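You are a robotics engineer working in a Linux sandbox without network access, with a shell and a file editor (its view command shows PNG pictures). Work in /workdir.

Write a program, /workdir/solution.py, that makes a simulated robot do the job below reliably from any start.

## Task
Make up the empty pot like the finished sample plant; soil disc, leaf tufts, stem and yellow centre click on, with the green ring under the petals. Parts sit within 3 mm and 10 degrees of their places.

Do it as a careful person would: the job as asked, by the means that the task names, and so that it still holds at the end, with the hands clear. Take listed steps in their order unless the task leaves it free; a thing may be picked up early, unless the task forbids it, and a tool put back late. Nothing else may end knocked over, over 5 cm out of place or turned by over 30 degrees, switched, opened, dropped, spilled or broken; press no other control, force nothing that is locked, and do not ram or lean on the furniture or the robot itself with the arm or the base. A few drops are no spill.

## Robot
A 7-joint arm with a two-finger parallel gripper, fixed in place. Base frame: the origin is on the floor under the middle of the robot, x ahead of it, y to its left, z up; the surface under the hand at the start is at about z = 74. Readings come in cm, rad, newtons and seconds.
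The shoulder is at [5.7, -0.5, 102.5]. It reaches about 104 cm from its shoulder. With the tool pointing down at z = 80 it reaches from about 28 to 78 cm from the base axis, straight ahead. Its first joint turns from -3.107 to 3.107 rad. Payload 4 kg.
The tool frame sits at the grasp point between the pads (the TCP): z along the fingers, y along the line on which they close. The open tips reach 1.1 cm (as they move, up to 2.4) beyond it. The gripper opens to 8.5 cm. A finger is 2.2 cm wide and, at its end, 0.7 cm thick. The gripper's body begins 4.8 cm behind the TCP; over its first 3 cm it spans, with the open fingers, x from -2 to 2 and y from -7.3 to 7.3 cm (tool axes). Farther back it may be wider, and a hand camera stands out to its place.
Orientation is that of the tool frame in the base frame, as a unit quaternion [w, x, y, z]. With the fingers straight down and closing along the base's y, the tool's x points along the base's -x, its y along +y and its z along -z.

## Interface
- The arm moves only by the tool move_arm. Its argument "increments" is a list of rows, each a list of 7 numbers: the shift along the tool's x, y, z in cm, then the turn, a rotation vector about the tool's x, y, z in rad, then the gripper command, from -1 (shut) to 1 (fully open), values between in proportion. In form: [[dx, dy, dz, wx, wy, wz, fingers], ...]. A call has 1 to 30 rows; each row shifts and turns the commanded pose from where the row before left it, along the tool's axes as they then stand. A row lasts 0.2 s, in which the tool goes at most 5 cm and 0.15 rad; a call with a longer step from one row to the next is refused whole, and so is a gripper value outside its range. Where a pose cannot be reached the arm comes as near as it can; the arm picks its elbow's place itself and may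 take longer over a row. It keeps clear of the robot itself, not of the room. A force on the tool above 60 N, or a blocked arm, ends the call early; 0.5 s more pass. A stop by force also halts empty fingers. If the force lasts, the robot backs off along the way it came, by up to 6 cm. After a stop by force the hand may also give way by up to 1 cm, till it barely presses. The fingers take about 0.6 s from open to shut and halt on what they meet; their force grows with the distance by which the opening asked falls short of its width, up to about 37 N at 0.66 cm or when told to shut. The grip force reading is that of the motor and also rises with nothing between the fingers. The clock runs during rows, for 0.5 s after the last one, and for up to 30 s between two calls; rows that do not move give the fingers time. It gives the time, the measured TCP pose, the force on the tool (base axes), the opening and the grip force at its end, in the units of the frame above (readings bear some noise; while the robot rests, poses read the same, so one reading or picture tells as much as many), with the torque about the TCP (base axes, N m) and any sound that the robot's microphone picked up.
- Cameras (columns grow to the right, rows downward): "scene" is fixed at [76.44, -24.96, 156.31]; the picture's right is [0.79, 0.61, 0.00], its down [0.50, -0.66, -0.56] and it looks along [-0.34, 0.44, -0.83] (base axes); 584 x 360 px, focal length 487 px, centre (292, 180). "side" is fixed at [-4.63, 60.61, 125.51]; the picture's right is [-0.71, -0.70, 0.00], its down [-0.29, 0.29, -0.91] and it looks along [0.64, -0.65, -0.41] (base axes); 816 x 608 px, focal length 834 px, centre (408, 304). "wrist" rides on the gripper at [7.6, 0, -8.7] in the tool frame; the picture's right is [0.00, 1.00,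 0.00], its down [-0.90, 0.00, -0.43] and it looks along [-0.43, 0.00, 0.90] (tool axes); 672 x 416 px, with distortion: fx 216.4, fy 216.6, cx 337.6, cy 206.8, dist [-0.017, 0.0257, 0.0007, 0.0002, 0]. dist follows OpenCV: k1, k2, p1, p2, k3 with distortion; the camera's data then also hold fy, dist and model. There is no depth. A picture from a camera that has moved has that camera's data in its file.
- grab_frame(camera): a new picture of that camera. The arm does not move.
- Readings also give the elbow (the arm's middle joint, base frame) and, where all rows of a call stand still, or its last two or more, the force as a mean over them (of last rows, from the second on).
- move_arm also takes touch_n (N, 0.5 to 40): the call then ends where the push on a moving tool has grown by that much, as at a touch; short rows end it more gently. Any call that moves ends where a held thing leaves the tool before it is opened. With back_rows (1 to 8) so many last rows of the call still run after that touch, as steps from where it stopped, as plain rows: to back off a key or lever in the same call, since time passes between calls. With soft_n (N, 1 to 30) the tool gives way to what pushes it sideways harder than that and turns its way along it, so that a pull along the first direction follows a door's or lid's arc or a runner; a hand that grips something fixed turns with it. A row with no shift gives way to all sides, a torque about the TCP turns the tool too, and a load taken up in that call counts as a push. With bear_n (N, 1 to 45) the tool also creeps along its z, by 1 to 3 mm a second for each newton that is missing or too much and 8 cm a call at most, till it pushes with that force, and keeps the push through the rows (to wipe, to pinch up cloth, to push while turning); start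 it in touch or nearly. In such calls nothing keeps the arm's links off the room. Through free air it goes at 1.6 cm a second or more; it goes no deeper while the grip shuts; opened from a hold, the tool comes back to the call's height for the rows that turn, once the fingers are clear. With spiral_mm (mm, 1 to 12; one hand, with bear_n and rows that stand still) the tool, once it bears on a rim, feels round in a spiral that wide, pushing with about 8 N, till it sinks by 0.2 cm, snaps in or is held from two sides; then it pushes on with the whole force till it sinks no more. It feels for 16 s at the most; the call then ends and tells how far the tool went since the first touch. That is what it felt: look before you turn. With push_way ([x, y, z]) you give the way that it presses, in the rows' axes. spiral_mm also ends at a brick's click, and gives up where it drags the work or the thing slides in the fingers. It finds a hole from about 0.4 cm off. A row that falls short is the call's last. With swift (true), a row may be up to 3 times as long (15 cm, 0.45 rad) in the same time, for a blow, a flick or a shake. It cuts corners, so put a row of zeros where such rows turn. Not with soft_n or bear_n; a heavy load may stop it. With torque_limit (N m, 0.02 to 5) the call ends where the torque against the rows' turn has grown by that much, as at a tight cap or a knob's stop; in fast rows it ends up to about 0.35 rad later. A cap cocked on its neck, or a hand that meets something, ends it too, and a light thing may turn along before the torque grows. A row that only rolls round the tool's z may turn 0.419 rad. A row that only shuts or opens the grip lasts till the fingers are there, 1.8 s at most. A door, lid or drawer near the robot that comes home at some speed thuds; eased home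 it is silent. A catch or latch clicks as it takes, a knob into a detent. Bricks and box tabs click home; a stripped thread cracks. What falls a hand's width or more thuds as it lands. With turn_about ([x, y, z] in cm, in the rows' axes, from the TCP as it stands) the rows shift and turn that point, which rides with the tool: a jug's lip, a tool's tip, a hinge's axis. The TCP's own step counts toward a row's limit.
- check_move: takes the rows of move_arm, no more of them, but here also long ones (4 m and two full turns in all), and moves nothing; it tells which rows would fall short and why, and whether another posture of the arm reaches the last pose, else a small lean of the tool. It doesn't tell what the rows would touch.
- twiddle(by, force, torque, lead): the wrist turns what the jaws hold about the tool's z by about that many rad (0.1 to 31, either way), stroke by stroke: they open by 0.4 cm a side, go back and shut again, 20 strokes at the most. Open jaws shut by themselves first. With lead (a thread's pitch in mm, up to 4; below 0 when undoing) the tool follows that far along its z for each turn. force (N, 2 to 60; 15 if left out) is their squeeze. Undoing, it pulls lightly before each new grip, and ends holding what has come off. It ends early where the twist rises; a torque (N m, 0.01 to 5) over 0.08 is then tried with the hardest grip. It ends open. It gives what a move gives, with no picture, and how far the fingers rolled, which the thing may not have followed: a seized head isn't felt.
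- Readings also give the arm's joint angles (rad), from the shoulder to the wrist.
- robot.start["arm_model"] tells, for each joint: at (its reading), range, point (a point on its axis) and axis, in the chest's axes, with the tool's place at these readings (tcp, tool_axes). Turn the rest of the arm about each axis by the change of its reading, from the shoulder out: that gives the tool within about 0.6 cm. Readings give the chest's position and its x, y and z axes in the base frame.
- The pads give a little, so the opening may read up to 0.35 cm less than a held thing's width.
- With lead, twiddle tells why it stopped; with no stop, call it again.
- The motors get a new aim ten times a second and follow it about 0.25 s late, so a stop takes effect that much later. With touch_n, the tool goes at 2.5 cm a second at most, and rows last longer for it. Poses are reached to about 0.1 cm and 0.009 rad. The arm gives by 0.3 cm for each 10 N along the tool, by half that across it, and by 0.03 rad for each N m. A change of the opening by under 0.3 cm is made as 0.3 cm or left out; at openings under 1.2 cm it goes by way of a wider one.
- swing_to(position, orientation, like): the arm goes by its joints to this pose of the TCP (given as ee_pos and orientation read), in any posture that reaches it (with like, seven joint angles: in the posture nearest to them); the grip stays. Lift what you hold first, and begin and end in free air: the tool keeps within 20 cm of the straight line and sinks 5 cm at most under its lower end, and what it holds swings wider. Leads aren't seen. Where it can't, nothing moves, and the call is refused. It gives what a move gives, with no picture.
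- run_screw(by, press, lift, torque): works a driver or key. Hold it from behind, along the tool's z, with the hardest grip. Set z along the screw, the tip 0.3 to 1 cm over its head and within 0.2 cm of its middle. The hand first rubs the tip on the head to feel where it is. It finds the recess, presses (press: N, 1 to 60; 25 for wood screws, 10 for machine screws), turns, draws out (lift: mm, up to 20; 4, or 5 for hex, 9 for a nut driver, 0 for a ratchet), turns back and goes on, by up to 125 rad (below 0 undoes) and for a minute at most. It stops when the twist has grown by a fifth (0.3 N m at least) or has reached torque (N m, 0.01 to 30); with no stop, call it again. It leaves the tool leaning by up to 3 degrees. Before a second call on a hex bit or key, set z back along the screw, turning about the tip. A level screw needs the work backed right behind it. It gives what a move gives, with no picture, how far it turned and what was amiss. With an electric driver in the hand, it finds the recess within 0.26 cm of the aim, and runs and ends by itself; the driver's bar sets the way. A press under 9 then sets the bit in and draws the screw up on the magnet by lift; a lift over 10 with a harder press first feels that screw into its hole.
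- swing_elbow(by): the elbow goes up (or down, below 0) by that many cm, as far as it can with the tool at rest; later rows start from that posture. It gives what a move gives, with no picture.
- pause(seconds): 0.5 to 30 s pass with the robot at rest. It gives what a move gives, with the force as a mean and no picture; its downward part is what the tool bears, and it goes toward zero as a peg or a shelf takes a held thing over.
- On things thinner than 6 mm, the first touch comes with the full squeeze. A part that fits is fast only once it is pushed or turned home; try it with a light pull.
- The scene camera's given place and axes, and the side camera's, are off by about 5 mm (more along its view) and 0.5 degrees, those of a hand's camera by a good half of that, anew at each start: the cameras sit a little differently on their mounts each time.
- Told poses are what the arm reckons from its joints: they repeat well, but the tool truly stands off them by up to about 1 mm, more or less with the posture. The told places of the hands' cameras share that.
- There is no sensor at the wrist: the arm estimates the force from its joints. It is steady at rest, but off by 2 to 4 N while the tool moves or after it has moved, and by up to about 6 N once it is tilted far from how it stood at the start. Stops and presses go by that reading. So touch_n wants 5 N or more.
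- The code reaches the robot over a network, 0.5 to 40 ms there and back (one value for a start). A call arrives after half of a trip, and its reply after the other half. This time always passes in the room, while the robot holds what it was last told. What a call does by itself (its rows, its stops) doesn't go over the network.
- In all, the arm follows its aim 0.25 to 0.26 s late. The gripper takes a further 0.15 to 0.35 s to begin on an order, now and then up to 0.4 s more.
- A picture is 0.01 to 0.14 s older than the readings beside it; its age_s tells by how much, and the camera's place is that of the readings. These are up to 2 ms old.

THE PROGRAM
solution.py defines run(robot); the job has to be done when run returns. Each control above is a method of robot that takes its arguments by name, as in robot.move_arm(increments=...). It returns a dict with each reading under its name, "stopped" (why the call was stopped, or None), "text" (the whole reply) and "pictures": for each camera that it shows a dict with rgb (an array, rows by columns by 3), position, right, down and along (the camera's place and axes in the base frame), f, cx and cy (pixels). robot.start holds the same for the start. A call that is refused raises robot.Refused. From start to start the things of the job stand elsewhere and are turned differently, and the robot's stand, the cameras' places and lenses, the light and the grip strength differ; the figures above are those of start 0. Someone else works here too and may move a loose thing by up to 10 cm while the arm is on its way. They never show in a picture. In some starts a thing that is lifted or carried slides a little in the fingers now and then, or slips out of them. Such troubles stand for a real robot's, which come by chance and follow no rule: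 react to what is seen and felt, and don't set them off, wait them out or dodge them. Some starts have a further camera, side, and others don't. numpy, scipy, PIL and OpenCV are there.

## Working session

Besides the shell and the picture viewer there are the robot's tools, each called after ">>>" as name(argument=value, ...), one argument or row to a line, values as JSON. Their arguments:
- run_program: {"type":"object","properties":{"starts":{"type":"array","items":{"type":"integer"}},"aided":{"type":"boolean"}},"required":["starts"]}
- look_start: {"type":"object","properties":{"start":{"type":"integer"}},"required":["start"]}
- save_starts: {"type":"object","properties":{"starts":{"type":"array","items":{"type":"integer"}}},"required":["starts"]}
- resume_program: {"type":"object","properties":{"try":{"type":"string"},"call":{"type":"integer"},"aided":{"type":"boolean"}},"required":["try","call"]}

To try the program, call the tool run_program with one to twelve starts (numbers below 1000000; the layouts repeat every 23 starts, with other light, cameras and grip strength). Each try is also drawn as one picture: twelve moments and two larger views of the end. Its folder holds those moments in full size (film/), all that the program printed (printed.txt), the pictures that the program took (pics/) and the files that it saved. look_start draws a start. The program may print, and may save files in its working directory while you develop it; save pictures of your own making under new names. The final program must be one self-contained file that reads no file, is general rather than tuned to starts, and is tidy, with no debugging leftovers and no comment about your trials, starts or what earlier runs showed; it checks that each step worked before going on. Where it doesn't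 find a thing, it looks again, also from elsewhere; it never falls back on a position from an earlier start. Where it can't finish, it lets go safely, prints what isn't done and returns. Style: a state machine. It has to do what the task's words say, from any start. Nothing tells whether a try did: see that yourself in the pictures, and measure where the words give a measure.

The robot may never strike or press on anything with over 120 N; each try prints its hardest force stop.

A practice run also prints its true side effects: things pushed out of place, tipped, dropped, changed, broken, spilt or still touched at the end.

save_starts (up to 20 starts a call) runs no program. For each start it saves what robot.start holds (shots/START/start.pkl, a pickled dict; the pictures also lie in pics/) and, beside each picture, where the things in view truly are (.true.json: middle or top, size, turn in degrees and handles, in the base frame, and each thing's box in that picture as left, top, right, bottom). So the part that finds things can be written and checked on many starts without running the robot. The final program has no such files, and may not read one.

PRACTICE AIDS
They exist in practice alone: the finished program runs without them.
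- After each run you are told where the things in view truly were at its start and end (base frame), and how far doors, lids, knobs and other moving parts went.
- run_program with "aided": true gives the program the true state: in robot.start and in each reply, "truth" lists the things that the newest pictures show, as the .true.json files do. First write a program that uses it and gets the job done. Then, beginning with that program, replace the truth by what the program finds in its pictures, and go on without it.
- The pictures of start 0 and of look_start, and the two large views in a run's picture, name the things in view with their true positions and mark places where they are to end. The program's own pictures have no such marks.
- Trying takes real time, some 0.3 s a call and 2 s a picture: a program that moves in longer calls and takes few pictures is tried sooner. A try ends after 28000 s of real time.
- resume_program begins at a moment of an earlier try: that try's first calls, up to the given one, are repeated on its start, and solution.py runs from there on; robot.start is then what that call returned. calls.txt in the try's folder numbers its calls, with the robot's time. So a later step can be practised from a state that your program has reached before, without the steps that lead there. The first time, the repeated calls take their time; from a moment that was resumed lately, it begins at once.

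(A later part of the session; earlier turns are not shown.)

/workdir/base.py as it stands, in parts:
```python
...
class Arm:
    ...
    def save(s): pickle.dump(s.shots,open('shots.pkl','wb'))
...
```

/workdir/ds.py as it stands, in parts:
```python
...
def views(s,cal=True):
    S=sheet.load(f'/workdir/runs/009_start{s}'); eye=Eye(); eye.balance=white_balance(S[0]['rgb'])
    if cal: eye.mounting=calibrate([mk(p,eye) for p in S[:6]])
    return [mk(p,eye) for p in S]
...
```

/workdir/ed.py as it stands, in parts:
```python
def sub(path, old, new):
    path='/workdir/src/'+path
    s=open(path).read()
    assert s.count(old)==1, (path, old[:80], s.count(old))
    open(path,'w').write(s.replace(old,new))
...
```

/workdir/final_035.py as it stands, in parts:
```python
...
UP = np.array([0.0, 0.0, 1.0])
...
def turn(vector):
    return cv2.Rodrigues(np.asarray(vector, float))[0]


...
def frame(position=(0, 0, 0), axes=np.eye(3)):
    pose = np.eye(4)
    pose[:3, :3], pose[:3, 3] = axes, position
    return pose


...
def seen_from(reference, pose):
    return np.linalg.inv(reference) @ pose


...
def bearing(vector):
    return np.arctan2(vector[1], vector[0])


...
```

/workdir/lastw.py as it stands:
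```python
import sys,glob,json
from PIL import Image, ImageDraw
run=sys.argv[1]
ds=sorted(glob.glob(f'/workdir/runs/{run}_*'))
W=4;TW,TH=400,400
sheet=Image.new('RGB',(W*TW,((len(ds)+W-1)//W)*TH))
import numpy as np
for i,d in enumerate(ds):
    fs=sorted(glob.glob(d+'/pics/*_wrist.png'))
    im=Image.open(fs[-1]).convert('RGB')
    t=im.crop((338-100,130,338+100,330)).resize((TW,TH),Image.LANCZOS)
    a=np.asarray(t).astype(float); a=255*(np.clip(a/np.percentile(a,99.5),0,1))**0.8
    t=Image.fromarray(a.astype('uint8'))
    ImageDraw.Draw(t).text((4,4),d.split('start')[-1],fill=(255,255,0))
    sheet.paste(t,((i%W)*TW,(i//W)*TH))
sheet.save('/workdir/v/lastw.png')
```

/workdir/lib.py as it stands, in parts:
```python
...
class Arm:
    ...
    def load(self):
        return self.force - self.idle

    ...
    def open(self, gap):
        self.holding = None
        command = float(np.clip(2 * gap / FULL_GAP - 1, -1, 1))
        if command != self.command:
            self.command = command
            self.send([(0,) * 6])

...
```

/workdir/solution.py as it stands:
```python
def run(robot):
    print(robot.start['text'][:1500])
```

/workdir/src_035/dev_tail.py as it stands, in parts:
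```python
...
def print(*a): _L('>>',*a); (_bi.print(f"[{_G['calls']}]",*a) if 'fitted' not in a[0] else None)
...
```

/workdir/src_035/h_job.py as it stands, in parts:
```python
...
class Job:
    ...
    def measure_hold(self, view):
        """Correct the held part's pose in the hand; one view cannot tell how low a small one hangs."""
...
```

```bash
cd /workdir && cp final_035.py solution.py && ls src && grep -n "def spins_of" -A8 src/*.py && grep -n "measure_hold" src/*.py && grep -n "def strain" -A22 src/*.py && cat ed.py build.py
```

```text
a_head.py
b_hand.py
c_vision.py
d_parts.py
dev_tail.py
drop_tail.py
e_fit.py
f_find.py
g_arm.py
h_job.py
pot_tail.py
resume_tail.py
slip_tail.py
src/f_find.py:123:def spins_of(kind):
src/f_find.py-124-    return kind.period * np.arange(3 if kind.period else 1) / 3
src/f_find.py-125-
src/f_find.py-126-
src/f_find.py-127-def resting_poses(kind, points, mask, plan):
src/f_find.py-128-    """The ways in which a part may stand or lie on this patch of a mask."""
src/f_find.py-129-    centre = points.mean(axis=0)
src/f_find.py-130-    poses = [posed(kind, centre, 0, 0, spin) for spin in spins_of(kind)]
src/f_find.py-131-    if kind in (SEPALS, PETALS, CENTRE):
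src/h_job.py:448:    def measure_hold(self, view):
src/h_job.py:480:            self.measure_hold(self.look())
src/h_job.py:564:        self.measure_hold(views[-1])
src/g_arm.py:34:def strain(tool, slack=0.0):
src/g_arm.py-35-    """How awkward a pose is for the arm with its elbow up; infinite if it cannot take it."""
src/g_arm.py-36-    wrist = wrist_of(tool)
src/g_arm.py-37-    span = np.linalg.norm(wrist)
src/g_arm.py-38-    if not 27 - slack < span < 71.3 + slack:
src/g_arm.py-39-        return np.inf
src/g_arm.py-40-    if np.linalg.norm(wrist - UPPER_ARM * UP) < FOREARM + 6 - 3 * slack:
src/g_arm.py-41-        return np.inf  # the upper arm would stand upright, where the first joint winds up
src/g_arm.py-42-    slope = (np.arcsin(wrist[2] / span)
src/g_arm.py-43-             - np.arccos((span ** 2 + FOREARM ** 2 - UPPER_ARM ** 2) / (2 * span * FOREARM)))
src/g_arm.py-44-    forearm = np.cos(slope) * level(bearing(wrist)) + np.sin(slope) * UP
src/g_arm.py-45-    bend = swing(tool[:3, 2], forearm)
src/g_arm.py-46-    twist, roll = np.arccos(np.clip([level(bearing(wrist) - np.pi / 2), tool[:3, 1]] @ unit(bend), -1, 1))
src/g_arm.py-47-    if np.linalg.norm(bend) > 1.93 + slack / 20 or max(roll, twist + 0.7) > 2.65 + slack / 10:
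src/g_arm.py-48-        return np.inf
src/g_arm.py-49-    return 0.1 * roll ** 2 + max(0, span - 69) / 4 + 3 * max(0, 0.35 - np.linalg.norm(bend))
src/g_arm.py-50-
src/g_arm.py-51-
src/g_arm.py-52-def interpolate(start, goal, step=3.0):
src/g_arm.py-53-    """Poses from start to goal that turn the hand the way its last joint has room to."""
src/g_arm.py-54-    (tilt0, heading0), (tilt1, heading1) = tilt_and_heading(start), tilt_and_heading(goal)
src/g_arm.py-55-    side0, side1 = bearing(wrist_of(start)), bearing(wrist_of(goal))
src/g_arm.py-56-    sweep = wrap(heading1 - side1) - wrap(heading0 - side0) + wrap(side1 - side0)
def sub(path, old, new):
    path='/workdir/src/'+path
    s=open(path).read()
    assert s.count(old)==1, (path, old[:80], s.count(old))
    open(path,'w').write(s.replace(old,new))
def span(path, a, b, new):
    """replace from the start of a up to (not including) b"""
    path='/workdir/src/'+path
    s=open(path).read()
    assert s.count(a)==1, (a, s.count(a))
    i=s.index(a); j=s.index(b,i+1) if b else len(s)
    open(path,'w').write(s[:i]+new+s[j:])
import sys,glob
src=''.join(open(f).read() for f in sorted(glob.glob('/workdir/src/[a-z]_*.py'))).rstrip()+'\n'
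open('/workdir/lib.py','w').write(src)
if len(sys.argv)>1:
    if sys.argv[1]!='final': src+='\n\n'+open(f'/workdir/src/{sys.argv[1]}_tail.py').read()
    open('/workdir/solution.py','w').write(src)
```

```bash
cd /workdir && sed -n 1,420p solution.py
```

```text
"""Make up the empty pot like the sample plant.

Everything is measured with the wrist camera: it is calibrated on the finger pads, and
simple solid models of the parts are fitted to colour maps of its pictures.
Lengths are in cm, angles in rad, and poses are 4 x 4 matrices in the base frame.
A part's frame has its origin in the middle of its underside and z along its axis.
"""
from contextlib import suppress
from dataclasses import dataclass, field, replace

import cv2
import numpy as np
from scipy.ndimage import map_coordinates, maximum_filter1d
from scipy.optimize import least_squares
from scipy.spatial.transform import Rotation

TABLE_Z = 74.0
BOARD_Z = 74.9
BOARD_SIZE = np.array([32.0, 84.0])
BOARD_PINS = [(-10.3, -19.0), (-1.0, -10.5), (0.4, 10.0), (0.0, 16.8), (-3.1, 23.3), (-10.0, 23.3)]  # from its middle
UP = np.array([0.0, 0.0, 1.0])


# ---------------------------------------------------------------- geometry

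def turn(vector):
    return cv2.Rodrigues(np.asarray(vector, float))[0]


def turn_vector(matrix):
    return Rotation.from_matrix(matrix).as_rotvec()


def frame(position=(0, 0, 0), axes=np.eye(3)):
    pose = np.eye(4)
    pose[:3, :3], pose[:3, 3] = axes, position
    return pose


def place(pose, points):
    return np.asarray(points, float) @ pose[:3, :3].T + pose[:3, 3]


def shifted(pose, shift):
    return frame(shift) @ pose


def seen_from(reference, pose):
    return np.linalg.inv(reference) @ pose


def unit(vector):
    return np.asarray(vector, float) / max(np.linalg.norm(vector), 1e-9)


def wrap(angle):
    return (angle + np.pi) % (2 * np.pi) - np.pi


def level(angle):
    """The horizontal unit vector with this heading."""
    return np.array([np.cos(angle), np.sin(angle), 0.0])


def bearing(vector):
    return np.arctan2(vector[1], vector[0])


def swing(start, end):
    """The shortest rotation vector that takes one direction to another."""
    normal = np.cross(start, end)
    return unit(normal) * np.arctan2(np.linalg.norm(normal), np.dot(start, end))


def lean(pose):
    """The angle between a part's axis and the vertical."""
    return np.arccos(np.clip(pose[2, 2], -1, 1))


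def apart(first, second):
    """The horizontal distance between two points."""
    return np.hypot(first[0] - second[0], first[1] - second[1])


def lathe(*profile, at=(0, 0), sides=20):
    """Points of a convex solid of revolution, from (radius, height) pairs."""
    angles = np.arange(sides) * 2 * np.pi / sides
    return np.vstack([np.c_[at[0] + r * np.cos(angles), at[1] + r * np.sin(angles),
                            np.full(sides, z)] for r, z in profile])


def whorl(first, *outline):
    """Six leaves round the axis; each is given by (radius, half width, height) triples."""
    leaf = np.array([(r, side * w, z) for r, w, z in outline for side in (1, -1)])
    return [leaf @ turn(UP * (first + k * np.pi / 3)).T for k in range(6)]


def box(xs, ys, zs):
    return np.array([(x, y, z) for x in xs for y in ys for z in zs], float)


# ---------------------------------------------------------------- the hand's shape

FULL_GAP = 8.52
PAD_HALF_WIDTH = 0.85


def finger_tip(gap):
    """How far the finger tips reach beyond the TCP at this opening."""
    return 2.4 - 1.3 * (max(gap, 0) / 8.5) ** 2.4


def hand_solids(gap):
    """Convex solids that enclose the fingers, their links and the palm (tool frame)."""
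    inner, tip = gap / 2, finger_tip(gap)
    reach = 6.4 + gap / 8.5
    finger = [
        np.vstack([box((-PAD_HALF_WIDTH, PAD_HALF_WIDTH), (inner, inner + 0.7), (tip,)),
                   box((-1.1, 1.1), (inner, inner + 0.7), (tip - 0.3, tip - 3.9))]),
        np.vstack([box((-1.1, 1.1), (inner, inner + 0.8), (tip - 0.6,)),
                   box((-1.1, 1.1), (inner, inner + 1.4), (tip - 1.2, tip - 3.9))]),
        np.vstack([box((-1.5, 1.5), (inner, inner + 1.9), (tip - 3.3,)),
                   box((-2.0, 2.0), (min(inner, 0.7), inner + 2.3), (-6.0,))]),
        np.vstack([box((-1.4, 1.4), (inner + 1, inner + 2.4), (tip - 3.7,)),
                   box((-1.4, 1.4), (inner + 1, reach), (tip - 5.6 - gap / 8.5, -7.8))]),
    ]
    palm = box((-2.0, 2.0), (-3.8, 3.8), (-4.8, -9.8))
    return finger + [solid * [1, -1, 1] for solid in finger] + [palm]


def hand_points(gap):
    """Points spread over the whole hand, with its camera and wrist (tool frame)."""
    solids = hand_solids(gap) + [
        box((6.5, 10), (-4.5, 4.5), (-8.3, -12)), box((3, 8.5), (-4.5, 4.5), (-11, -18)),
        box((-5.5, -3), (-1.6, 1.6), (-8, -12)), lathe((3.8, -9.8), (3.8, -13), sides=10),
        lathe((4.7, -13), (4.7, -22), sides=10), lathe((4.7, -22), (4.7, -31), sides=6)]
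    points = np.vstack([(a[:, None] * share + a[None] * (1 - share)).reshape(-1, 3)
                        for a in solids for share in (1, 0.8, 0.5)])
    sparse = points[np.unique(np.round(points / 1.2), axis=0, return_index=True)[1]]
    return np.vstack(hand_solids(gap) + [sparse])


def distances(points, posts):
    """How far each point is beside and above each post (x, y, radius, top) that is near."""
    posts = np.reshape(posts, (-1, 4))
    low, high = points.min(axis=0), points.max(axis=0)
    reach = posts[:, 2:3] + 3
    posts = posts[np.all((posts[:, :2] > low[:2] - reach) & (posts[:, :2] < high[:2] + reach), axis=1)]
    points = points[points[:, 2] < np.max(posts[:, 3], initial=0) + 3]
    beside = np.hypot(points[:, :1] - posts[:, 0], points[:, 1:2] - posts[:, 1]) - posts[:, 2]
    return beside, points[:, 2:] - posts[:, 3]


def clearance(points, posts):
    return np.min(np.maximum(*distances(points, posts)), initial=3.0)


def rise_needed(points, posts, margin):
    beside, above = distances(points, posts)
    return np.max((margin - above)[beside < margin], initial=0.0)


# ---------------------------------------------------------------- pictures

WOOD_CHROMA = np.array([0.15, -0.50])

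# Outlines in the plane (ln R/G, ln B/G) once the wood is balanced, and their edges' softness.
COLOURS = {
    'green': ([(0.0, -0.52), (-0.18, -0.28), (-1.5, -0.28), (-1.5, -2.4), (-0.9, -2.4), (-0.2, -0.95)], 0.05),
    'red': ([(0.48, 0.4), (2.4, 0.4), (2.4, -0.95), (0.8, -0.8), (0.48, -0.55)], 0.10),
    'yellow': ([(0.05, -0.70), (0.5, -0.70), (0.7, -1.2), (0.7, -2.4), (0.05, -2.4)], 0.05),
    'drab': ([(-0.08, 0.02), (0.42, 0.02), (0.42, -0.42), (0.1, -0.37), (-0.08, -0.22)], 0.02),
    'lime': ([(0.0, -0.75), (0.0, -2.8), (-0.6, -2.8), (-0.2, -0.95)], 0.03),
    'blue': ([(-0.1, 0.06), (-0.1, 0.95), (-1.5, 0.95), (-1.5, 0.06)], 0.04),
    'board': ([(-0.075, -0.04), (-0.27, -0.04), (-0.27, -0.25), (-0.075, -0.27)], 0.015),
    'wood': ([(0.05, -0.39), (0.28, -0.39), (0.28, -0.68), (0.05, -0.68)], 0.02),
}


def colour_table(outline, softness):
    table = np.zeros((400, 450), np.float32)
    cv2.fillPoly(table, [np.int32(np.round((np.array(outline) + [2, 3]) * 100))], 1)
    return cv2.GaussianBlur(table, (0, 0), softness * 100)


COLOUR_TABLES = {name: colour_table(*entry) for name, entry in COLOURS.items()}


def chroma(rgb):
    logs = np.log(cv2.GaussianBlur(rgb.astype(np.float32), (0, 0), 0.7) + 4)
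    return logs[..., [0, 2]] - logs[..., [1]]


def white_balance(rgb):
    """The shift of chroma that gives the table's wood its usual colour."""
    pixels = chroma(rgb)[rgb[..., 1] > 40]
    wood = np.array([0.12, -0.40])
    for reach in (0.2, 0.12, 0.08, 0.08):
        near = pixels[np.all(np.abs(pixels - wood) < [0.7 * reach, reach], axis=1)]
        if len(near):
            wood = np.median(near, axis=0)
    return WOOD_CHROMA - wood


def sharpen_yellow(colour_map, tint):
    """Redraw each small patch with its edge halfway to its surroundings, and without the gaps of gloss."""
    redrawn, blueness = np.zeros_like(colour_map), np.exp(tint[..., 1])
    for contour in cv2.findContours(np.uint8(colour_map > 0.7), cv2.RETR_EXTERNAL, cv2.CHAIN_APPROX_SIMPLE)[0]:
        if 15 < cv2.contourArea(cv2.convexHull(contour)) < 2500:
            core = cv2.fillConvexPoly(np.zeros(colour_map.shape, np.uint8), cv2.convexHull(contour), 1)
            near, around = (cv2.dilate(core, disk(radius)) > 0 for radius in (2, 5))
            edge = (np.median(blueness[core > 0]) + np.median(blueness[around & ~near])) / 2
            fill(redrawn, np.argwhere(core | near & (blueness < edge) & (np.abs(tint[..., 0] - 0.3) < 0.3))[:, ::-1], 1)
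    return redrawn


def disk(radius):
    return cv2.getStructuringElement(cv2.MORPH_ELLIPSE, (2 * radius + 1, 2 * radius + 1))


@dataclass
class Eye:
    """What has been learnt of the wrist camera: its true mounting and its colour cast."""
    mounting: np.ndarray = field(default_factory=lambda: np.eye(4))
    balance: np.ndarray = None


class View:
    """An undistorted wrist picture, with the pose and opening of the hand that took it."""

    def __init__(self, picture, tool, gap, eye):
        self.tool, self.gap, self.eye = tool, gap, eye
        self.told = frame(picture['position'],
                          np.array([picture['right'], picture['down'], picture['along']]).T)
        self.lens = np.array([[picture['f'], 0, picture['cx']],
                              [0, picture.get('fy', picture['f']), picture['cy']], [0, 0, 1]])
        distortion = np.array(picture.get('dist', np.zeros(5)), float)
        raw = np.ascontiguousarray(picture['rgb'], np.uint8)
        self.rgb = cv2.undistort(raw, self.lens, distortion)
        self.size = np.array(raw.shape[1::-1])
        self.free = cv2.undistort(np.ones(raw.shape[:2], np.float32), self.lens, distortion)
        hand = self.outline([place(tool, solid) for solid in hand_solids(gap)], 1)
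        self.free = np.uint8(self.free > 0.99) * (1 - hand)
        self.load = None
        self.maps = {}

    @property
    def camera(self):
        return self.told @ self.eye.mounting

    def matrix(self, mounting=None):
        camera = self.camera if mounting is None else self.told @ mounting
        return self.lens @ np.linalg.inv(camera)[:3]

    def project(self, points, mounting=None):
        return project(self.matrix(mounting), points)

    def colour(self, name):
        """How much each pixel looks like this colour, from 0 to 1."""
        if name in self.maps:
            return self.maps[name]
        grey = cv2.GaussianBlur(np.float32(self.rgb.max(axis=2)), (0, 0), 0.7) + 4
        if name == 'hole':
            likeness = (0.88 - grey / cv2.morphologyEx(grey, cv2.MORPH_CLOSE, disk(7))) / 0.25
        elif name == 'spot':
            likeness = (0.92 - grey / cv2.erode(grey, disk(5) - np.pad(disk(4), 1))) / 0.15
        else:
            tint = chroma(self.rgb) + self.eye.balance
            likeness = cv2.remap(COLOUR_TABLES[name], np.float32((tint + [2, 3]) * 100), None, cv2.INTER_LINEAR)
            if name == 'yellow':
                likeness = sharpen_yellow(likeness, tint)
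        self.maps[name] = np.clip(likeness, 0, 1)
        return self.maps[name]

    def outline(self, solids, margin):
        """A mask of the pixels that these solids cover, widened by a margin in pixels."""
        mask = np.zeros(self.size[::-1], np.uint8)
        matrix = self.matrix()
        for solid in solids:
            if np.max(solid @ matrix[2, :3] + matrix[2, 3]) > 1:
                fill(mask, project(matrix, solid), 1)
        return cv2.dilate(mask, np.ones((2 * margin + 1, 2 * margin + 1), np.uint8))


def project(matrix, points):
    pixels = np.asarray(points, float) @ matrix[:, :3].T + matrix[:, 3]
    return pixels[..., :2] / np.maximum(pixels[..., 2:], 0.5)


def fill(canvas, pixels, value):
    corners = np.int32(np.round(np.clip(pixels, -20000, 20000) * 16))
    cv2.fillConvexPoly(canvas, cv2.convexHull(corners), value, shift=4)


def sample(image, pixels):
    return map_coordinates(image, [pixels[..., 1], pixels[..., 0]], order=1, mode='nearest')


def mounting_of(vector):
    return frame(vector[:3], turn(vector[3:]))


# Edges of an open finger pad that stand out against the table: ends and number of samples.
PAD_EDGES = [((0.82, 4.4, 1.1), (0.82, 4.8, 1.1), 6),
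             ((0.7, 4.265, 1.1), (-0.7, 4.265, 1.1), 12),
             ((-1.1, 4.265, 0.7), (-1.1, 4.265, -2.2), 20)]


def calibrate(views):
    """The camera's true mounting, from the open pads in views with different backgrounds."""
    view = views[0]
    grey = cv2.GaussianBlur(np.mean([v.rgb[..., 0] for v in views], axis=0), (0, 0), 0.7)
    points, normals = [], []
    for side in ([1, 1, 1], [1, -1, 1]):
        middle = view.project(place(view.tool, np.multiply([0, 4.5, -0.5], side)), np.eye(4))
        for start, end, count in PAD_EDGES:
            edge = place(view.tool, np.linspace(start, end, count) * side)
            pixels = view.project(edge, np.eye(4))
            normal = unit((pixels[-1] - pixels[0])[::-1] * [1, -1])
            points.append(edge)
            normals += [normal * np.sign(normal @ (pixels[0] - middle))] * count
    points, normals = np.vstack(points), np.array(normals)

    def contrast(shift):
        pixels = view.project(points, frame(shift))
        outer, inner = sample(grey, pixels + normals), sample(grey, pixels - normals)
        return np.sum((outer - inner) / (outer + inner + 10))

    across = np.arange(-1, 1.01, 0.08)
    error = np.r_[max(box(across, across, np.arange(-0.9, 0.91, 0.3)), key=contrast), 0, 0, 0]
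    offsets = np.arange(-3, 3.01, 0.1)
    for _ in range(3):
        pixels = view.project(points, mounting_of(error))
        steps = [sample(grey, pixels + normals * (t + 1)) - sample(grey, pixels + normals * (t - 1))
                 for t in offsets]
        found = pixels + normals * offsets[np.argmax(steps, axis=0), None]

        def misfit(x):
            off = np.sum((view.project(points, mounting_of(x)) - found) * normals, axis=1)
            return np.r_[off / 0.5, x[:3] / 0.3, x[3:] / 0.002]

        error = least_squares(misfit, error, loss='soft_l1').x
    return mounting_of(error)


# ---------------------------------------------------------------- the parts

@dataclass(frozen=True, eq=False)
class Kind:
    name: str
    colour: str
    model: list            # painted solids, as the colour maps show them
    hull: list             # (radius, height) pairs of the shape that it rests on
    radius: float
    height: float
    period: float = 0.0    # angle after which it looks the same again; 0 if it is round
    hold: float = 0.0      # height of the point that the pads take
    depth: float = 0.0     # how far the finger tips reach past that point
    floor: float = 0.0     # height that the finger tips have to stay above
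    width: float = 0.0     # opening when it is held
    opening: float = 0.0   # opening to come down on it with
    seat: float = 0.0      # height of its place above the pot's underside
    entry: float = 0.0     # how far above its place it first meets what takes it
    clicks: bool = False
    lying: float = np.pi / 2  # lean of its axis when it lies on its side
    mark: list = None      # the foot or the hole, which shows best where it is in the hand


def painted(colour, *solids, strength=1.0):
    return [(colour, strength, solid) for solid in solids]


PEGS = [2.9 * level(np.pi / 4 + k * np.pi / 2) for k in range(4)]
PEG_MODEL = painted('green', lathe((0.31, 0), (0.31, 0.85), sides=10))


def model_at(model, pose):
    return [(colour, strength, place(pose, solid)) for colour, strength, solid in model]


POT = Kind('pot', 'drab', hull=[(4.4, 0), (5.05, 7.5)], radius=5.05, height=7.5, model=(
    painted(None, lathe((4.4, 0), (4.8, 5.5), sides=40))
    + painted('drab', lathe((5.0, 5.9), (5.1, 7.4), sides=40))))

DISC = Kind(
    'soil disc', 'drab', hull=[(4.42, 0), (4.42, 0.8), (0.3, 3.5)], radius=4.45, height=3.5, period=np.pi / 2,
    model=(painted('drab', lathe((4.42, 0), (4.42, 0.8), sides=40))
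           + [solid for peg in PEGS for solid in model_at(PEG_MODEL, frame(peg + 0.8 * UP))]
           + painted('drab', lathe((0.8, 0.8), (0.8, 2.6))) + model_at(PEG_MODEL, frame(2.6 * UP))),
    hold=1.9, depth=0.75, floor=1.05, width=1.6, opening=3.2, seat=5.8, entry=1.7, clicks=True)

TUFT = Kind(
    'leaf tuft', 'green', hull=[(0.57, 0), (1.1, 3), (1.65, 5.9), (0.4, 7.7)], radius=1.7, height=7.7, lying=1.39,
    model=(painted('green', lathe((1.13, 4.37), (1.45, 5.7), (0.89, 7.23)), strength=0.45)
           + painted('green', lathe((0.52, 0), (0.52, 1.95)),
                     lathe((0.52, 1.95), (1.13, 4.37), (1.07, 5.75), (0.51, 7.18)))),
    mark=(painted('green', lathe((0.54, 0), (0.54, 1.95)))
          + painted(None, lathe((0.8, 2.6), (1.7, 5.9), (0.9, 7.7)))),
    hold=5.9, depth=0.9, floor=4.0, width=3.35, opening=5.2, seat=6.6, entry=0.9, clicks=True)

STEM = Kind(
    'stem', 'green', hull=[(0.6, 0), (0.6, 1.7), (0.35, 4), (0.35, 7), (0.6, 10), (0.24, 12.65)],
    radius=0.6, height=12.65,
    model=painted('green', lathe((0.57, 0), (0.57, 1.74)), lathe((0.35, 1), (0.35, 9.9)),
                  lathe((0.61, 9.75), (0.61, 10.0)), lathe((0.27, 9.9), (0.27, 12.48))),
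    mark=(painted('green', lathe((0.57, 0), (0.57, 1.74)), lathe((0.35, 1), (0.35, 5)))
          + painted(None, lathe((0.7, 4.5), (0.7, 12.7)))),
    hold=9.9, depth=1.6, floor=7.0, width=1.16, opening=2.8, seat=8.4, entry=0.9, clicks=True)

SEPALS = Kind(
    'green ring', 'green', hull=[(1, 0), (1, 1)], radius=1.0, height=1.0, period=np.pi / 3,
    model=painted('green', *whorl(0, (0.9, 0.6, 0.11), (1.25, 0.58, 0.52), (1.6, 0.42, 0.56), (1.94, 0.13, 0.64)),
                  lathe((1.02, -0.08), (1.02, 1.04))),
    mark=painted('hole', lathe((0.29, 1.0))),
    hold=0.65, depth=0.42, floor=0.2, width=1.95, opening=3.6, seat=18.4, entry=2.65)

PETALS = Kind(
    'petal ring', 'red', hull=[(0.65, 0), (2.75, 1.35), (2.2, 1.55)], radius=2.9, height=1.5, period=np.pi / 3,
    model=painted('red', *whorl(0, (0.5, 0.4, 0), (1.63, 1.38, 0.62), (2.52, 0.75, 1.16), (2.89, 0.08, 1.38)),
                  *whorl(np.pi / 6, (0.4, 0.3, 0.3), (1.71, 1.01, 1.19), (2.27, 0.08, 1.55)),
```

```bash
cd /workdir && python3 - <<'E'
from ed import sub
sub('h_job.py', """        self.measure_hold(views[-1])
        return self.insert
""", """        assumed = self.held
        self.measure_hold(views[-1])
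        # A part fits at any spin, so its place turns with it and the hand keeps its planned heading.
        self.seat = self.seat @ frame(axes=turn(UP * bearing(seen_from(assumed, self.held)[:, 0])))
        return self.insert
""")
E
python3 build.py final && diff final_035.py solution.py; python3 -c "import solution" && awk 'length>120' solution.py | wc -l; md5sum solution.py
```

```text
1689a1690
>         assumed = self.held
1690a1692,1693
>         # A part fits at any spin, so its place turns with it and the hand keeps its planned heading.
>         self.seat = self.seat @ frame(axes=turn(UP * bearing(seen_from(assumed, self.held)[:, 0])))
0
cbdd5d3a78334dcbc5fa8feaa34f25e2  solution.py
```

>>> run_program(
  starts=[2001,2002,2003,2004,2005,2006,2007,2008,2009,2010,2011,2013],
)

```text
start 2001: the program ran to its end; ended at 493 s after 340 calls; force stops 0; side effects: none; picture: runs/038_start2001/film.png
truly, at the start (base frame, cm): empty flower pot middle [59.4, 4.0, 78.6], turned -90.0 degrees; sepal ring middle [46.4, 7.3, 74.9], turned 94.0 degrees; petal ring middle [46.0, -2.3, 74.8], turned 163.0 degrees; soil disc middle [43.2, 16.5, 75.7], turned -165.0 degrees; leaf tuft middle [73.0, 24.6, 78.7], turned 49.0 degrees; leaf tuft middle [69.6, 14.1, 78.7], turned -178.0 degrees; leaf tuft middle [62.6, 31.1, 78.7], turned -103.0 degrees; leaf tuft middle [58.0, 23.2, 78.7], turned -137.0 degrees; flower stem middle [62.9, -6.5, 81.2], turned -90.0 degrees; flower centre middle [59.6, -3.9, 75.8], turned 41.0 degrees
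truly, at the end (base frame, cm): empty flower pot middle [59.4, 4.0, 78.6], turned -90.0 degrees; sepal ring middle [59.4, 4.0, 93.8], turned 27.0 degrees; petal ring middle [59.4, 4.0, 95.1], turned -176.0 degrees; soil disc middle [59.4, 4.0, 82.5], turned -177.0 degrees; leaf tuft middle [57.4, 1.8, 85.4], turned -101.0 degrees; leaf tuft middle [61.3, 6.2, 85.4], turned -145.0 degrees; leaf tuft middle [57.2, 5.9, 85.4], turned 6.0 degrees; leaf tuft middle [61.6, 2.0, 85.4], turned 151.0 degrees; flower stem middle [59.4, 4.0, 89.6], turned -65.0 degrees; flower centre middle [59.4, 4.0, 96.1], turned 70.0 degrees; plant kit board middle [63.9, 4.0, 74.8], turned -90.0 degrees
soil disc fitted
leaf tuft fitted
leaf tuft fitted
leaf tuft fitted
leaf tuft fitted
stem fitted
green ring fitted
petal ring fitted
yellow centre fitted
the plant is made up

start 2002: the program ran to its end; ended at 514 s after 355 calls; force stops 0; side effects: none; picture: runs/038_start2002/film.png
truly, at the start (base frame, cm): empty flower pot middle [64.4, 9.0, 78.6], turned -90.0 degrees; sepal ring middle [51.8, -11.2, 74.5], turned -180.0 degrees; petal ring middle [58.1, -2.7, 75.7], turned 28.0 degrees; soil disc middle [50.2, 23.1, 76.3], turned 155.0 degrees; leaf tuft middle [75.9, 15.0, 78.7], turned 101.0 degrees; leaf tuft middle [75.7, 21.1, 78.7], turned -52.0 degrees; leaf tuft middle [68.1, 38.5, 78.7], turned 27.0 degrees; leaf tuft middle [55.1, 9.0, 78.7], turned -15.0 degrees; flower stem middle [67.9, -1.5, 81.2], turned -90.0 degrees; flower centre middle [68.5, -12.1, 75.8], turned -147.0 degrees
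truly, at the end (base frame, cm): empty flower pot middle [64.4, 9.1, 78.6], turned -91.0 degrees; sepal ring middle [64.5, 9.1, 93.8], turned -129.0 degrees; petal ring middle [64.5, 9.1, 95.1], turned 10.0 degrees; soil disc middle [64.4, 9.1, 82.5], turned -172.0 degrees; leaf tuft middle [66.2, 11.4, 85.4], turned 85.0 degrees; leaf tuft middle [62.1, 10.8, 85.4], turned 74.0 degrees; leaf tuft middle [62.7, 6.7, 85.4], turned -131.0 degrees; leaf tuft middle [66.8, 7.3, 85.4], turned -68.0 degrees; flower stem middle [64.4, 9.1, 89.6], turned -54.0 degrees; flower centre middle [64.4, 9.1, 96.1], turned -112.0 degrees
soil disc fitted
leaf tuft fitted
leaf tuft fitted
leaf tuft fitted
leaf tuft fitted
stem fitted
green ring fitted
petal ring fitted
yellow centre fitted
the plant is made up

start 2003: the program ran to its end; ended at 416 s after 291 calls; force stops 0; side effects: none; picture: runs/038_start2003/film.png
truly, at the start (base frame, cm): empty flower pot middle [9.0, -54.4, 78.6], turned 180.0 degrees; sepal ring middle [-12.5, -43.2, 75.4], turned 24.0 degrees; petal ring middle [5.1, -32.3, 74.8], turned 44.0 degrees; soil disc middle [35.5, -41.2, 76.4], turned 141.0 degrees; leaf tuft middle [22.2, -57.8, 78.7], turned -105.0 degrees; leaf tuft middle [18.2, -68.3, 78.7], turned -98.0 degrees; leaf tuft middle [40.9, -56.9, 78.7], turned 148.0 degrees; leaf tuft middle [17.9, -38.8, 77.8], turned -40.0 degrees; flower stem middle [-1.5, -57.9, 81.2], turned 180.0 degrees; flower centre middle [18.0, -61.1, 75.8], turned -93.0 degrees; tennis ball middle [-22.0, -51.4, 78.6], turned 0.0 degrees; blue odds dish middle [-22.0, -51.4, 76.0], turned 180.0 degrees
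truly, at the end (base frame, cm): empty flower pot middle [9.0, -54.4, 78.6], turned 179.0 degrees; sepal ring middle [9.0, -54.4, 93.8], turned 58.0 degrees; petal ring middle [8.9, -54.4, 95.1], turned 33.0 degrees; soil disc middle [9.0, -54.4, 82.5], turned -178.0 degrees; leaf tuft middle [11.1, -56.4, 85.4], turned -73.0 degrees; leaf tuft middle [7.0, -56.6, 85.4], turned -155.0 degrees; leaf tuft middle [11.0, -52.2, 85.4], turned -104.0 degrees; leaf tuft middle [6.8, -52.4, 85.4], turned 172.0 degrees; flower stem middle [9.0, -54.4, 89.6], turned -148.0 degrees; flower centre middle [9.0, -54.4, 96.1], turned -91.0 degrees; plant kit board middle [9.0, -58.9, 74.8], turned 180.0 degrees
soil disc fitted
leaf tuft fitted
leaf tuft fitted
leaf tuft fitted
leaf tuft fitted
stem fitted
green ring fitted
petal ring fitted
yellow centre fitted
the plant is made up

start 2004: the program ran to its end; ended at 458 s after 320 calls; force stops 0; side effects: none; picture: runs/038_start2004/film.png
truly, at the start (base frame, cm): empty flower pot middle [55.1, -6.2, 78.6], turned -112.0 degrees; sepal ring middle [58.8, -23.4, 75.4], turned -91.0 degrees; petal ring middle [46.4, -18.5, 74.9], turned 180.0 degrees; soil disc middle [54.1, 7.5, 76.6], turned -78.0 degrees; leaf tuft middle [64.4, 4.0, 78.7], turned -90.0 degrees; leaf tuft middle [68.6, 12.6, 78.7], turned 132.0 degrees; leaf tuft middle [59.9, 21.9, 78.7], turned -4.0 degrees; leaf tuft middle [34.0, 2.0, 77.8], turned -30.0 degrees; flower stem middle [62.9, -16.5, 81.2], turned -90.0 degrees; flower centre middle [65.3, -8.1, 75.8], turned 108.0 degrees; tennis ball middle [56.4, -37.0, 78.6], turned 90.0 degrees; blue odds dish middle [56.4, -37.0, 76.0], turned -90.0 degrees
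truly, at the end (base frame, cm): empty flower pot middle [55.1, -6.2, 78.6], turned -114.0 degrees; sepal ring middle [55.1, -6.3, 93.8], turned -69.0 degrees; petal ring middle [55.1, -6.2, 95.1], turned 173.0 degrees; soil disc middle [55.1, -6.2, 82.5], turned -101.0 degrees; leaf tuft middle [57.5, -4.6, 85.4], turned -56.0 degrees; leaf tuft middle [53.4, -3.8, 85.4], turned -119.0 degrees; leaf tuft middle [52.6, -7.9, 85.4], turned -163.0 degrees; leaf tuft middle [56.7, -8.7, 85.4], turned -87.0 degrees; flower stem middle [55.1, -6.2, 89.6], turned -92.0 degrees; flower centre middle [55.1, -6.2, 96.1], turned 101.0 degrees; plant kit board middle [63.9, -6.0, 74.8], turned -90.0 degrees
soil disc fitted
leaf tuft fitted
leaf tuft fitted
leaf tuft fitted
leaf tuft fitted
stem fitted
green ring fitted
lay_flat: the part slipped in the fingers
recover: the arm was stopped: stopped in row 1: the held thing left the tool; the commanded pose is now the measured one
petal ring fitted
yellow centre fitted
the plant is made up

start 2005: the program ran to its end; ended at 563 s after 397 calls; force stops 0; side effects: none; picture: runs/038_start2005/film.png
truly, at the start (base frame, cm): empty flower pot middle [62.9, 1.8, 78.6], turned 102.0 degrees; sepal ring middle [53.1, 4.5, 74.5], turned 81.0 degrees; petal ring middle [47.1, -5.2, 74.8], turned -151.0 degrees; soil disc middle [59.2, 26.8, 76.6], turned -167.0 degrees; leaf tuft middle [77.5, 8.5, 78.7], turned 94.0 degrees; leaf tuft middle [72.4, 2.5, 78.7], turned 152.0 degrees; leaf tuft middle [69.5, 31.3, 78.7], turned -27.0 degrees; leaf tuft middle [50.7, 13.5, 77.8], turned -41.0 degrees; flower stem middle [72.9, -6.5, 81.2], turned -90.0 degrees; flower centre middle [74.3, -3.6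, 75.8], turned -90.0 degrees; tennis ball middle [66.4, -27.0, 78.6], turned 90.0 degrees; blue odds dish middle [66.4, -27.0, 76.0], turned -90.0 degrees
truly, at the end (base frame, cm): empty flower pot middle [65.3, -2.8, 78.6], turned 106.0 degrees; sepal ring middle [65.4, -2.8, 93.8], turned 63.0 degrees; petal ring middle [65.3, -2.9, 95.1], turned -123.0 degrees; soil disc middle [65.3, -2.8, 82.5], turned 180.0 degrees; leaf tuft middle [67.4, -0.8, 85.4], turned 139.0 degrees; leaf tuft middle [67.4, -4.9, 85.4], turned 77.0 degrees; leaf tuft middle [63.2, -0.8, 85.4], turned 65.0 degrees; leaf tuft middle [63.2, -4.9, 85.4], turned 169.0 degrees; flower stem middle [65.3, -2.8, 89.6], turned -90.0 degrees; flower centre middle [65.3, -2.8, 96.1], turned -62.0 degrees
soil disc fitted
leaf tuft fitted
leaf tuft fitted
leaf tuft fitted
the leaf tuft did not go in
leaf tuft fitted
stem fitted
green ring fitted
petal ring fitted
yellow centre fitted
the plant is made up

start 2006: the program ran to its end; ended at 471 s after 322 calls; force stops 0; side effects: none; picture: runs/038_start2006/film.png
truly, at the start (base frame, cm): empty flower pot middle [57.1, 14.8, 78.6], turned -7.0 degrees; sepal ring middle [49.3, -5.3, 75.4], turned -31.0 degrees; petal ring middle [46.1, 9.4, 74.9], turned 150.0 degrees; soil disc middle [41.5, 20.3, 75.7], turned -173.0 degrees; leaf tuft middle [70.5, -1.7, 78.7], turned 9.0 degrees; leaf tuft middle [64.3, 27.9, 78.7], turned 33.0 degrees; leaf tuft middle [63.2, 41.5, 78.7], turned 31.0 degrees; leaf tuft middle [54.4, 31.0, 78.7], turned 14.0 degrees; flower stem middle [62.4, 3.7, 81.2], turned -90.0 degrees; flower centre middle [65.5, -6.0, 75.8], turned -114.0 degrees; plant kit board middle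 [63.4, 14.2, 74.8], turned -90.0 degrees
truly, at the end (base frame, cm): empty flower pot middle [57.1, 14.8, 78.6], turned -6.0 degrees; sepal ring middle [57.1, 14.8, 93.8], turned -13.0 degrees; petal ring middle [57.1, 14.9, 95.1], turned -163.0 degrees; soil disc middle [57.1, 14.8, 82.5], turned -164.0 degrees; leaf tuft middle [54.5, 16.3, 85.4], turned 160.0 degrees; leaf tuft middle [58.5, 17.4, 85.4], turned 65.0 degrees; leaf tuft middle [55.6, 12.3, 85.4], turned -117.0 degrees; leaf tuft middle [59.6, 13.4, 85.4], turned -44.0 degrees; flower stem middle [57.1, 14.8, 89.6], turned -70.0 degrees; flower centre middle [57.1, 14.8, 96.1], turned -95.0 degrees; plant kit board middle [63.4, 14.2, 74.8], turned -90.0 degrees; tennis ball middle [55.9, -16.8, 78.6], turned 90.0 degrees
soil disc fitted
leaf tuft fitted
leaf tuft fitted
leaf tuft fitted
leaf tuft fitted
stem fitted
green ring fitted
petal ring fitted
yellow centre fitted
the plant is made up

start 2007: the program ran to its end; ended at 574 s after 385 calls; force stops 0; side effects: none; picture: runs/038_start2007/film.png
truly, at the start (base frame, cm): empty flower pot middle [50.1, 1.6, 78.3], turned -118.0 degrees; sepal ring middle [45.7, -8.7, 74.5], turned 9.0 degrees; petal ring middle [45.6, -17.6, 74.8], turned -90.0 degrees; soil disc middle [48.9, 19.5, 76.2], turned 123.0 degrees; leaf tuft middle [78.0, -8.3, 78.7], turned 129.0 degrees; leaf tuft middle [76.8, -1.4, 78.7], turned -70.0 degrees; leaf tuft middle [74.5, 21.8, 78.7], turned -117.0 degrees; leaf tuft middle [62.4, 12.7, 78.7], turned -170.0 degrees; flower stem middle [67.9, -11.5, 81.2], turned -90.0 degrees; flower centre middle [65.6, 0.7, 75.8], turned 125.0 degrees
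truly, at the end (base frame, cm): empty flower pot middle [47.4, 1.4, 77.7], turned -116.0 degrees; sepal ring middle [47.4, 1.4, 92.9], turned 72.0 degrees; petal ring middle [47.4, 1.4, 94.2], turned -60.0 degrees; soil disc middle [47.4, 1.4, 81.6], turned 99.0 degrees; leaf tuft middle [45.7, -1.0, 84.5], turned -3.0 degrees; leaf tuft middle [49.1, 3.8, 84.5], turned 10.0 degrees; leaf tuft middle [45.0, 3.1, 84.5], turned -9.0 degrees; leaf tuft middle [49.8, -0.3, 84.5], turned 141.0 degrees; flower stem middle [47.4, 1.4, 88.7], turned -72.0 degrees; flower centre middle [47.4, 1.4, 95.2], turned -24.0 degrees
soil disc fitted
leaf tuft fitted
leaf tuft fitted
leaf tuft fitted
leaf tuft fitted
stem fitted
green ring fitted
petal ring fitted
yellow centre fitted
the plant is made up

start 2008: the program ran to its end; ended at 505 s after 342 calls; force stops 0; side effects: none; picture: runs/038_start2008/film.png
truly, at the start (base frame, cm): empty flower pot middle [63.9, 3.3, 78.6], turned 6.0 degrees; sepal ring middle [55.7, -18.4, 74.9], turned -91.0 degrees; petal ring middle [58.3, -6.9, 75.7], turned -5.0 degrees; soil disc middle [59.0, 35.2, 76.6], turned -140.0 degrees; leaf tuft middle [77.5, -11.8, 78.7], turned -87.0 degrees; leaf tuft middle [75.1, 1.1, 78.7], turned -61.0 degrees; leaf tuft middle [76.2, 34.3, 78.7], turned -151.0 degrees; leaf tuft middle [69.0, 26.3, 78.7], turned -8.0 degrees; flower stem middle [72.3, -7.2, 81.2], turned -91.0 degrees; flower centre middle [76.9, -3.9, 75.8], turned 92.0 degrees; tennis ball middle [65.4, -27.5, 78.6], turned 89.0 degrees; plant kit board middle [73.5, 3.3, 74.8], turned -91.0 degrees; blue odds dish middle [65.4, -27.5, 76.0], turned -91.0 degrees
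truly, at the end (base frame, cm): empty flower pot middle [63.9, 3.3, 78.6], turned 6.0 degrees; sepal ring middle [63.9, 3.3, 93.8], turned -36.0 degrees; petal ring middle [63.9, 3.3, 95.1], turned 99.0 degrees; soil disc middle [63.9, 3.3, 82.5], turned -177.0 degrees; leaf tuft middle [66.1, 1.3, 85.4], turned -115.0 degrees; leaf tuft middle [65.9, 5.5, 85.4], turned -28.0 degrees; leaf tuft middle [61.9, 1.1, 85.4], turned 17.0 degrees; leaf tuft middle [61.7, 5.2, 85.4], turned 102.0 degrees; flower stem middle [63.9, 3.3, 89.6], turned -82.0 degrees; flower centre middle [63.9, 3.3, 96.1], turned 95.0 degrees
soil disc fitted
leaf tuft fitted
leaf tuft fitted
leaf tuft fitted
leaf tuft fitted
stem fitted
green ring fitted
petal ring fitted
yellow centre fitted
the plant is made up

start 2009: the program ran to its end; ended at 429 s after 298 calls; force stops 0; side effects: none; picture: runs/038_start2009/film.png
truly, at the start (base frame, cm): empty flower pot middle [64.0, 5.1, 78.6], turned -90.0 degrees; sepal ring middle [62.6, -6.8, 75.4], turned -69.0 degrees; petal ring middle [50.3, -13.3, 74.8], turned 65.0 degrees; soil disc middle [51.4, 4.8, 76.5], turned -155.0 degrees; leaf tuft middle [74.0, 10.4, 78.7], turned -82.0 degrees; leaf tuft middle [65.1, 21.6, 78.7], turned 82.0 degrees; leaf tuft middle [67.4, 30.6, 78.7], turned -49.0 degrees; leaf tuft middle [53.9, 28.1, 78.7], turned -49.0 degrees; flower stem middle [67.4, -5.4, 81.2], turned -90.0 degrees; flower centre middle [71.9, -15.9, 75.8], turned -146.0 degrees; tennis ball middle [60.8, -25.9, 78.6], turned 90.0 degrees; blue odds dish middle [60.8, -25.9, 76.0], turned -90.0 degrees
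truly, at the end (base frame, cm): empty flower pot middle [63.9, 5.2, 78.6], turned -89.0 degrees; sepal ring middle [64.0, 5.1, 93.8], turned -17.0 degrees; petal ring middle [64.0, 5.2, 95.1], turned 65.0 degrees; soil disc middle [63.9, 5.2, 82.5], turned -173.0 degrees; leaf tuft middle [66.3, 3.4, 85.4], turned -135.0 degrees; leaf tuft middle [65.7, 7.5, 85.4], turned 120.0 degrees; leaf tuft middle [61.6, 7.0, 85.4], turned 64.0 degrees; leaf tuft middle [62.1, 2.8, 85.4], turned 153.0 degrees; flower stem middle [63.9, 5.2, 89.6], turned -62.0 degrees; flower centre middle [63.9, 5.2, 96.1], turned -125.0 degrees
soil disc fitted
leaf tuft fitted
leaf tuft fitted
leaf tuft fitted
leaf tuft fitted
stem fitted
green ring fitted
petal ring fitted
yellow centre fitted
the plant is made up

start 2010: the program ran to its end; ended at 587 s after 400 calls; force stops 0; side effects: none; picture: runs/038_start2010/film.png
truly, at the start (base frame, cm): empty flower pot middle [61.6, 5.4, 78.6], turned -142.0 degrees; sepal ring middle [65.8, -24.4, 75.4], turned 27.0 degrees; petal ring middle [50.9, -16.1, 74.8], turned 32.0 degrees; soil disc middle [59.6, 30.8, 76.6], turned 1.0 degrees; leaf tuft middle [79.7, -5.0, 78.7], turned 38.0 degrees; leaf tuft middle [77.5, 17.2, 78.7], turned 180.0 degrees; leaf tuft middle [71.4, 27.3, 78.7], turned 97.0 degrees; leaf tuft middle [43.8, 16.7, 77.8], turned -14.0 degrees; flower stem middle [72.9, -11.5, 81.2], turned -90.0 degrees; flower centre middle [78.4, 7.8, 75.8], turned 59.0 degrees
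truly, at the end (base frame, cm): empty flower pot middle [61.7, 5.5, 78.6], turned -142.0 degrees; sepal ring middle [61.7, 5.5, 93.8], turned 30.0 degrees; petal ring middle [61.7, 5.5, 95.1], turned 64.0 degrees; soil disc middle [61.7, 5.5, 82.5], turned 6.0 degrees; leaf tuft middle [63.5, 7.7, 85.4], turned 87.0 degrees; leaf tuft middle [64.0, 3.6, 85.4], turned 133.0 degrees; leaf tuft middle [59.4, 7.3, 85.4], turned -145.0 degrees; leaf tuft middle [59.9, 3.2, 85.4], turned -173.0 degrees; flower stem middle [61.7, 5.5, 89.6], turned -74.0 degrees; flower centre middle [61.7, 5.5, 96.1], turned 66.0 degrees
grasp: the part slipped in the fingers
soil disc fitted
leaf tuft fitted
leaf tuft fitted
leaf tuft fitted
leaf tuft fitted
stem fitted
green ring fitted
petal ring fitted
yellow centre fitted
the plant is made up

start 2011: the program ran to its end; ended at 411 s after 285 calls; force stops 0; side effects: none; picture: runs/038_start2011/film.png
truly, at the start (base frame, cm): empty flower pot middle [51.5, -1.2, 78.6], turned 146.0 degrees; sepal ring middle [54.9, -21.7, 75.4], turned -65.0 degrees; petal ring middle [35.2, -10.0, 74.8], turned -25.0 degrees; soil disc middle [54.1, 12.5, 76.6], turned -78.0 degrees; leaf tuft middle [66.9, -20.9, 78.7], turned -77.0 degrees; leaf tuft middle [64.4, 8.0, 78.7], turned 88.0 degrees; leaf tuft middle [63.2, 30.1, 78.7], turned 79.0 degrees; leaf tuft middle [40.1, 18.3, 77.8], turned 161.0 degrees; flower stem middle [62.9, -11.5, 81.2], turned -90.0 degrees; flower centre middle [66.6, -12.9, 75.8], turned -128.0 degrees; plant kit board middle [63.9, -1.0, 74.8], turned -90.0 degrees
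truly, at the end (base frame, cm): empty flower pot middle [51.5, -1.2, 78.6], turned 146.0 degrees; sepal ring middle [51.5, -1.2, 93.8], turned -24.0 degrees; petal ring middle [51.5, -1.2, 95.1], turned -2.0 degrees; soil disc middle [51.5, -1.2, 82.5], turned -93.0 degrees; leaf tuft middle [49.5, 1.0, 85.4], turned 71.0 degrees; leaf tuft middle [53.7, 0.8, 85.4], turned 114.0 degrees; leaf tuft middle [49.3, -3.2, 85.4], turned -89.0 degrees; leaf tuft middle [53.5, -3.4, 85.4], turned 96.0 degrees; flower stem middle [51.5, -1.2, 89.6], turned -82.0 degrees; flower centre middle [51.5, -1.2, 96.1], turned -114.0 degrees; plant kit board middle [63.9, -1.0, 74.8], turned -90.0 degrees
soil disc fitted
leaf tuft fitted
leaf tuft fitted
leaf tuft fitted
leaf tuft fitted
stem fitted
green ring fitted
petal ring fitted
yellow centre fitted
the plant is made up

start 2013: the program ran to its end; ended at 435 s after 300 calls; force stops 0; side effects: none; picture: runs/038_start2013/film.png
truly, at the start (base frame, cm): empty flower pot middle [64.4, -6.0, 78.6], turned -90.0 degrees; sepal ring middle [51.5, -15.9, 74.5], turned 103.0 degrees; petal ring middle [54.4, -6.6, 75.7], turned -62.0 degrees; soil disc middle [55.1, 8.0, 76.6], turned 69.0 degrees; leaf tuft middle [66.4, 12.1, 78.7], turned 116.0 degrees; leaf tuft middle [72.2, 9.8, 78.7], turned -20.0 degrees; leaf tuft middle [66.5, 23.5, 78.7], turned 117.0 degrees; leaf tuft middle [43.2, 18.0, 77.8], turned 48.0 degrees; flower stem middle [67.9, -16.5, 81.2], turned -90.0 degrees; flower centre middle [75.5, -13.1, 75.8], turned 103.0 degrees
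truly, at the end (base frame, cm): empty flower pot middle [64.5, -6.0, 78.6], turned -90.0 degrees; sepal ring middle [64.5, -6.0, 93.8], turned 97.0 degrees; petal ring middle [64.4, -6.0, 95.1], turned -30.0 degrees; soil disc middle [64.5, -6.0, 82.5], turned 84.0 degrees; leaf tuft middle [66.3, -8.2, 85.4], turned 51.0 degrees; leaf tuft middle [66.7, -4.1, 85.4], turned 3.0 degrees; leaf tuft middle [62.6, -3.7, 85.4], turned -128.0 degrees; leaf tuft middle [62.2, -7.8, 85.4], turned -123.0 degrees; flower stem middle [64.5, -6.0, 89.6], turned -64.0 degrees; flower centre middle [64.5, -6.0, 96.1], turned 114.0 degrees
soil disc fitted
leaf tuft fitted
leaf tuft fitted
leaf tuft fitted
leaf tuft fitted
stem fitted
green ring fitted
petal ring fitted
yellow centre fitted
the plant is made up
```

```bash
cd /workdir && cp solution.py final_038.py && cp -r src src_038; python3 lastw.py 038; python3 - <<'E'
from PIL import Image, ImageDraw
import json, numpy as np, glob
d='runs/038_start2005/pics/'
fs=sorted(glob.glob(d+'*_wrist.png'))[7:17]
sheet=Image.new('RGB',(5*380,2*236))
for i,f in enumerate(fs):
    im=Image.open(f).convert('RGB'); j=json.load(open(f[:-3]+'json'))
    print(f[-13:-10],j['position'])
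    t=im.resize((380,236),Image.LANCZOS); dr=ImageDraw.Draw(t); dr.text((4,4),f[-13:-10],fill=(255,255,0))
    for P,c in (((62.9,1.8,82.3),(255,0,0)),((65.3,-2.8,82.3),(0,0,255))):
        v=np.array(P)-j['position']; z=v@j['along']
        u=(j['cx']+j['f']*(v@j['right'])/z)*380/672; w=(j['cy']+j['f']*(v@j['down'])/z)*380/672
        dr.ellipse((u-3,w-3,u+3,w+3),fill=c)
    sheet.paste(t,((i%5)*380,(i//5)*236))
sheet.save('v/a.png')
Image.open('v/lastw.png').resize((1200,900),Image.LANCZOS).save('v/lastw.png')
E
```

```text
019 [53.9, 8.93, 111.67]
022 [67.35, 8.21, 98.94]
024 [61.48, 1.91, 98.81]
026 [67.71, -3.89, 98.72]
029 [61.62, 34.28, 92.92]
031 [58.09, 26.47, 92.81]
033 [65.77, 22.83, 92.91]
037 [65.79, 30.89, 89.77]
047 [63.22, 2.15, 101.55]
066 [72.58, 0.14, 97.3]
```

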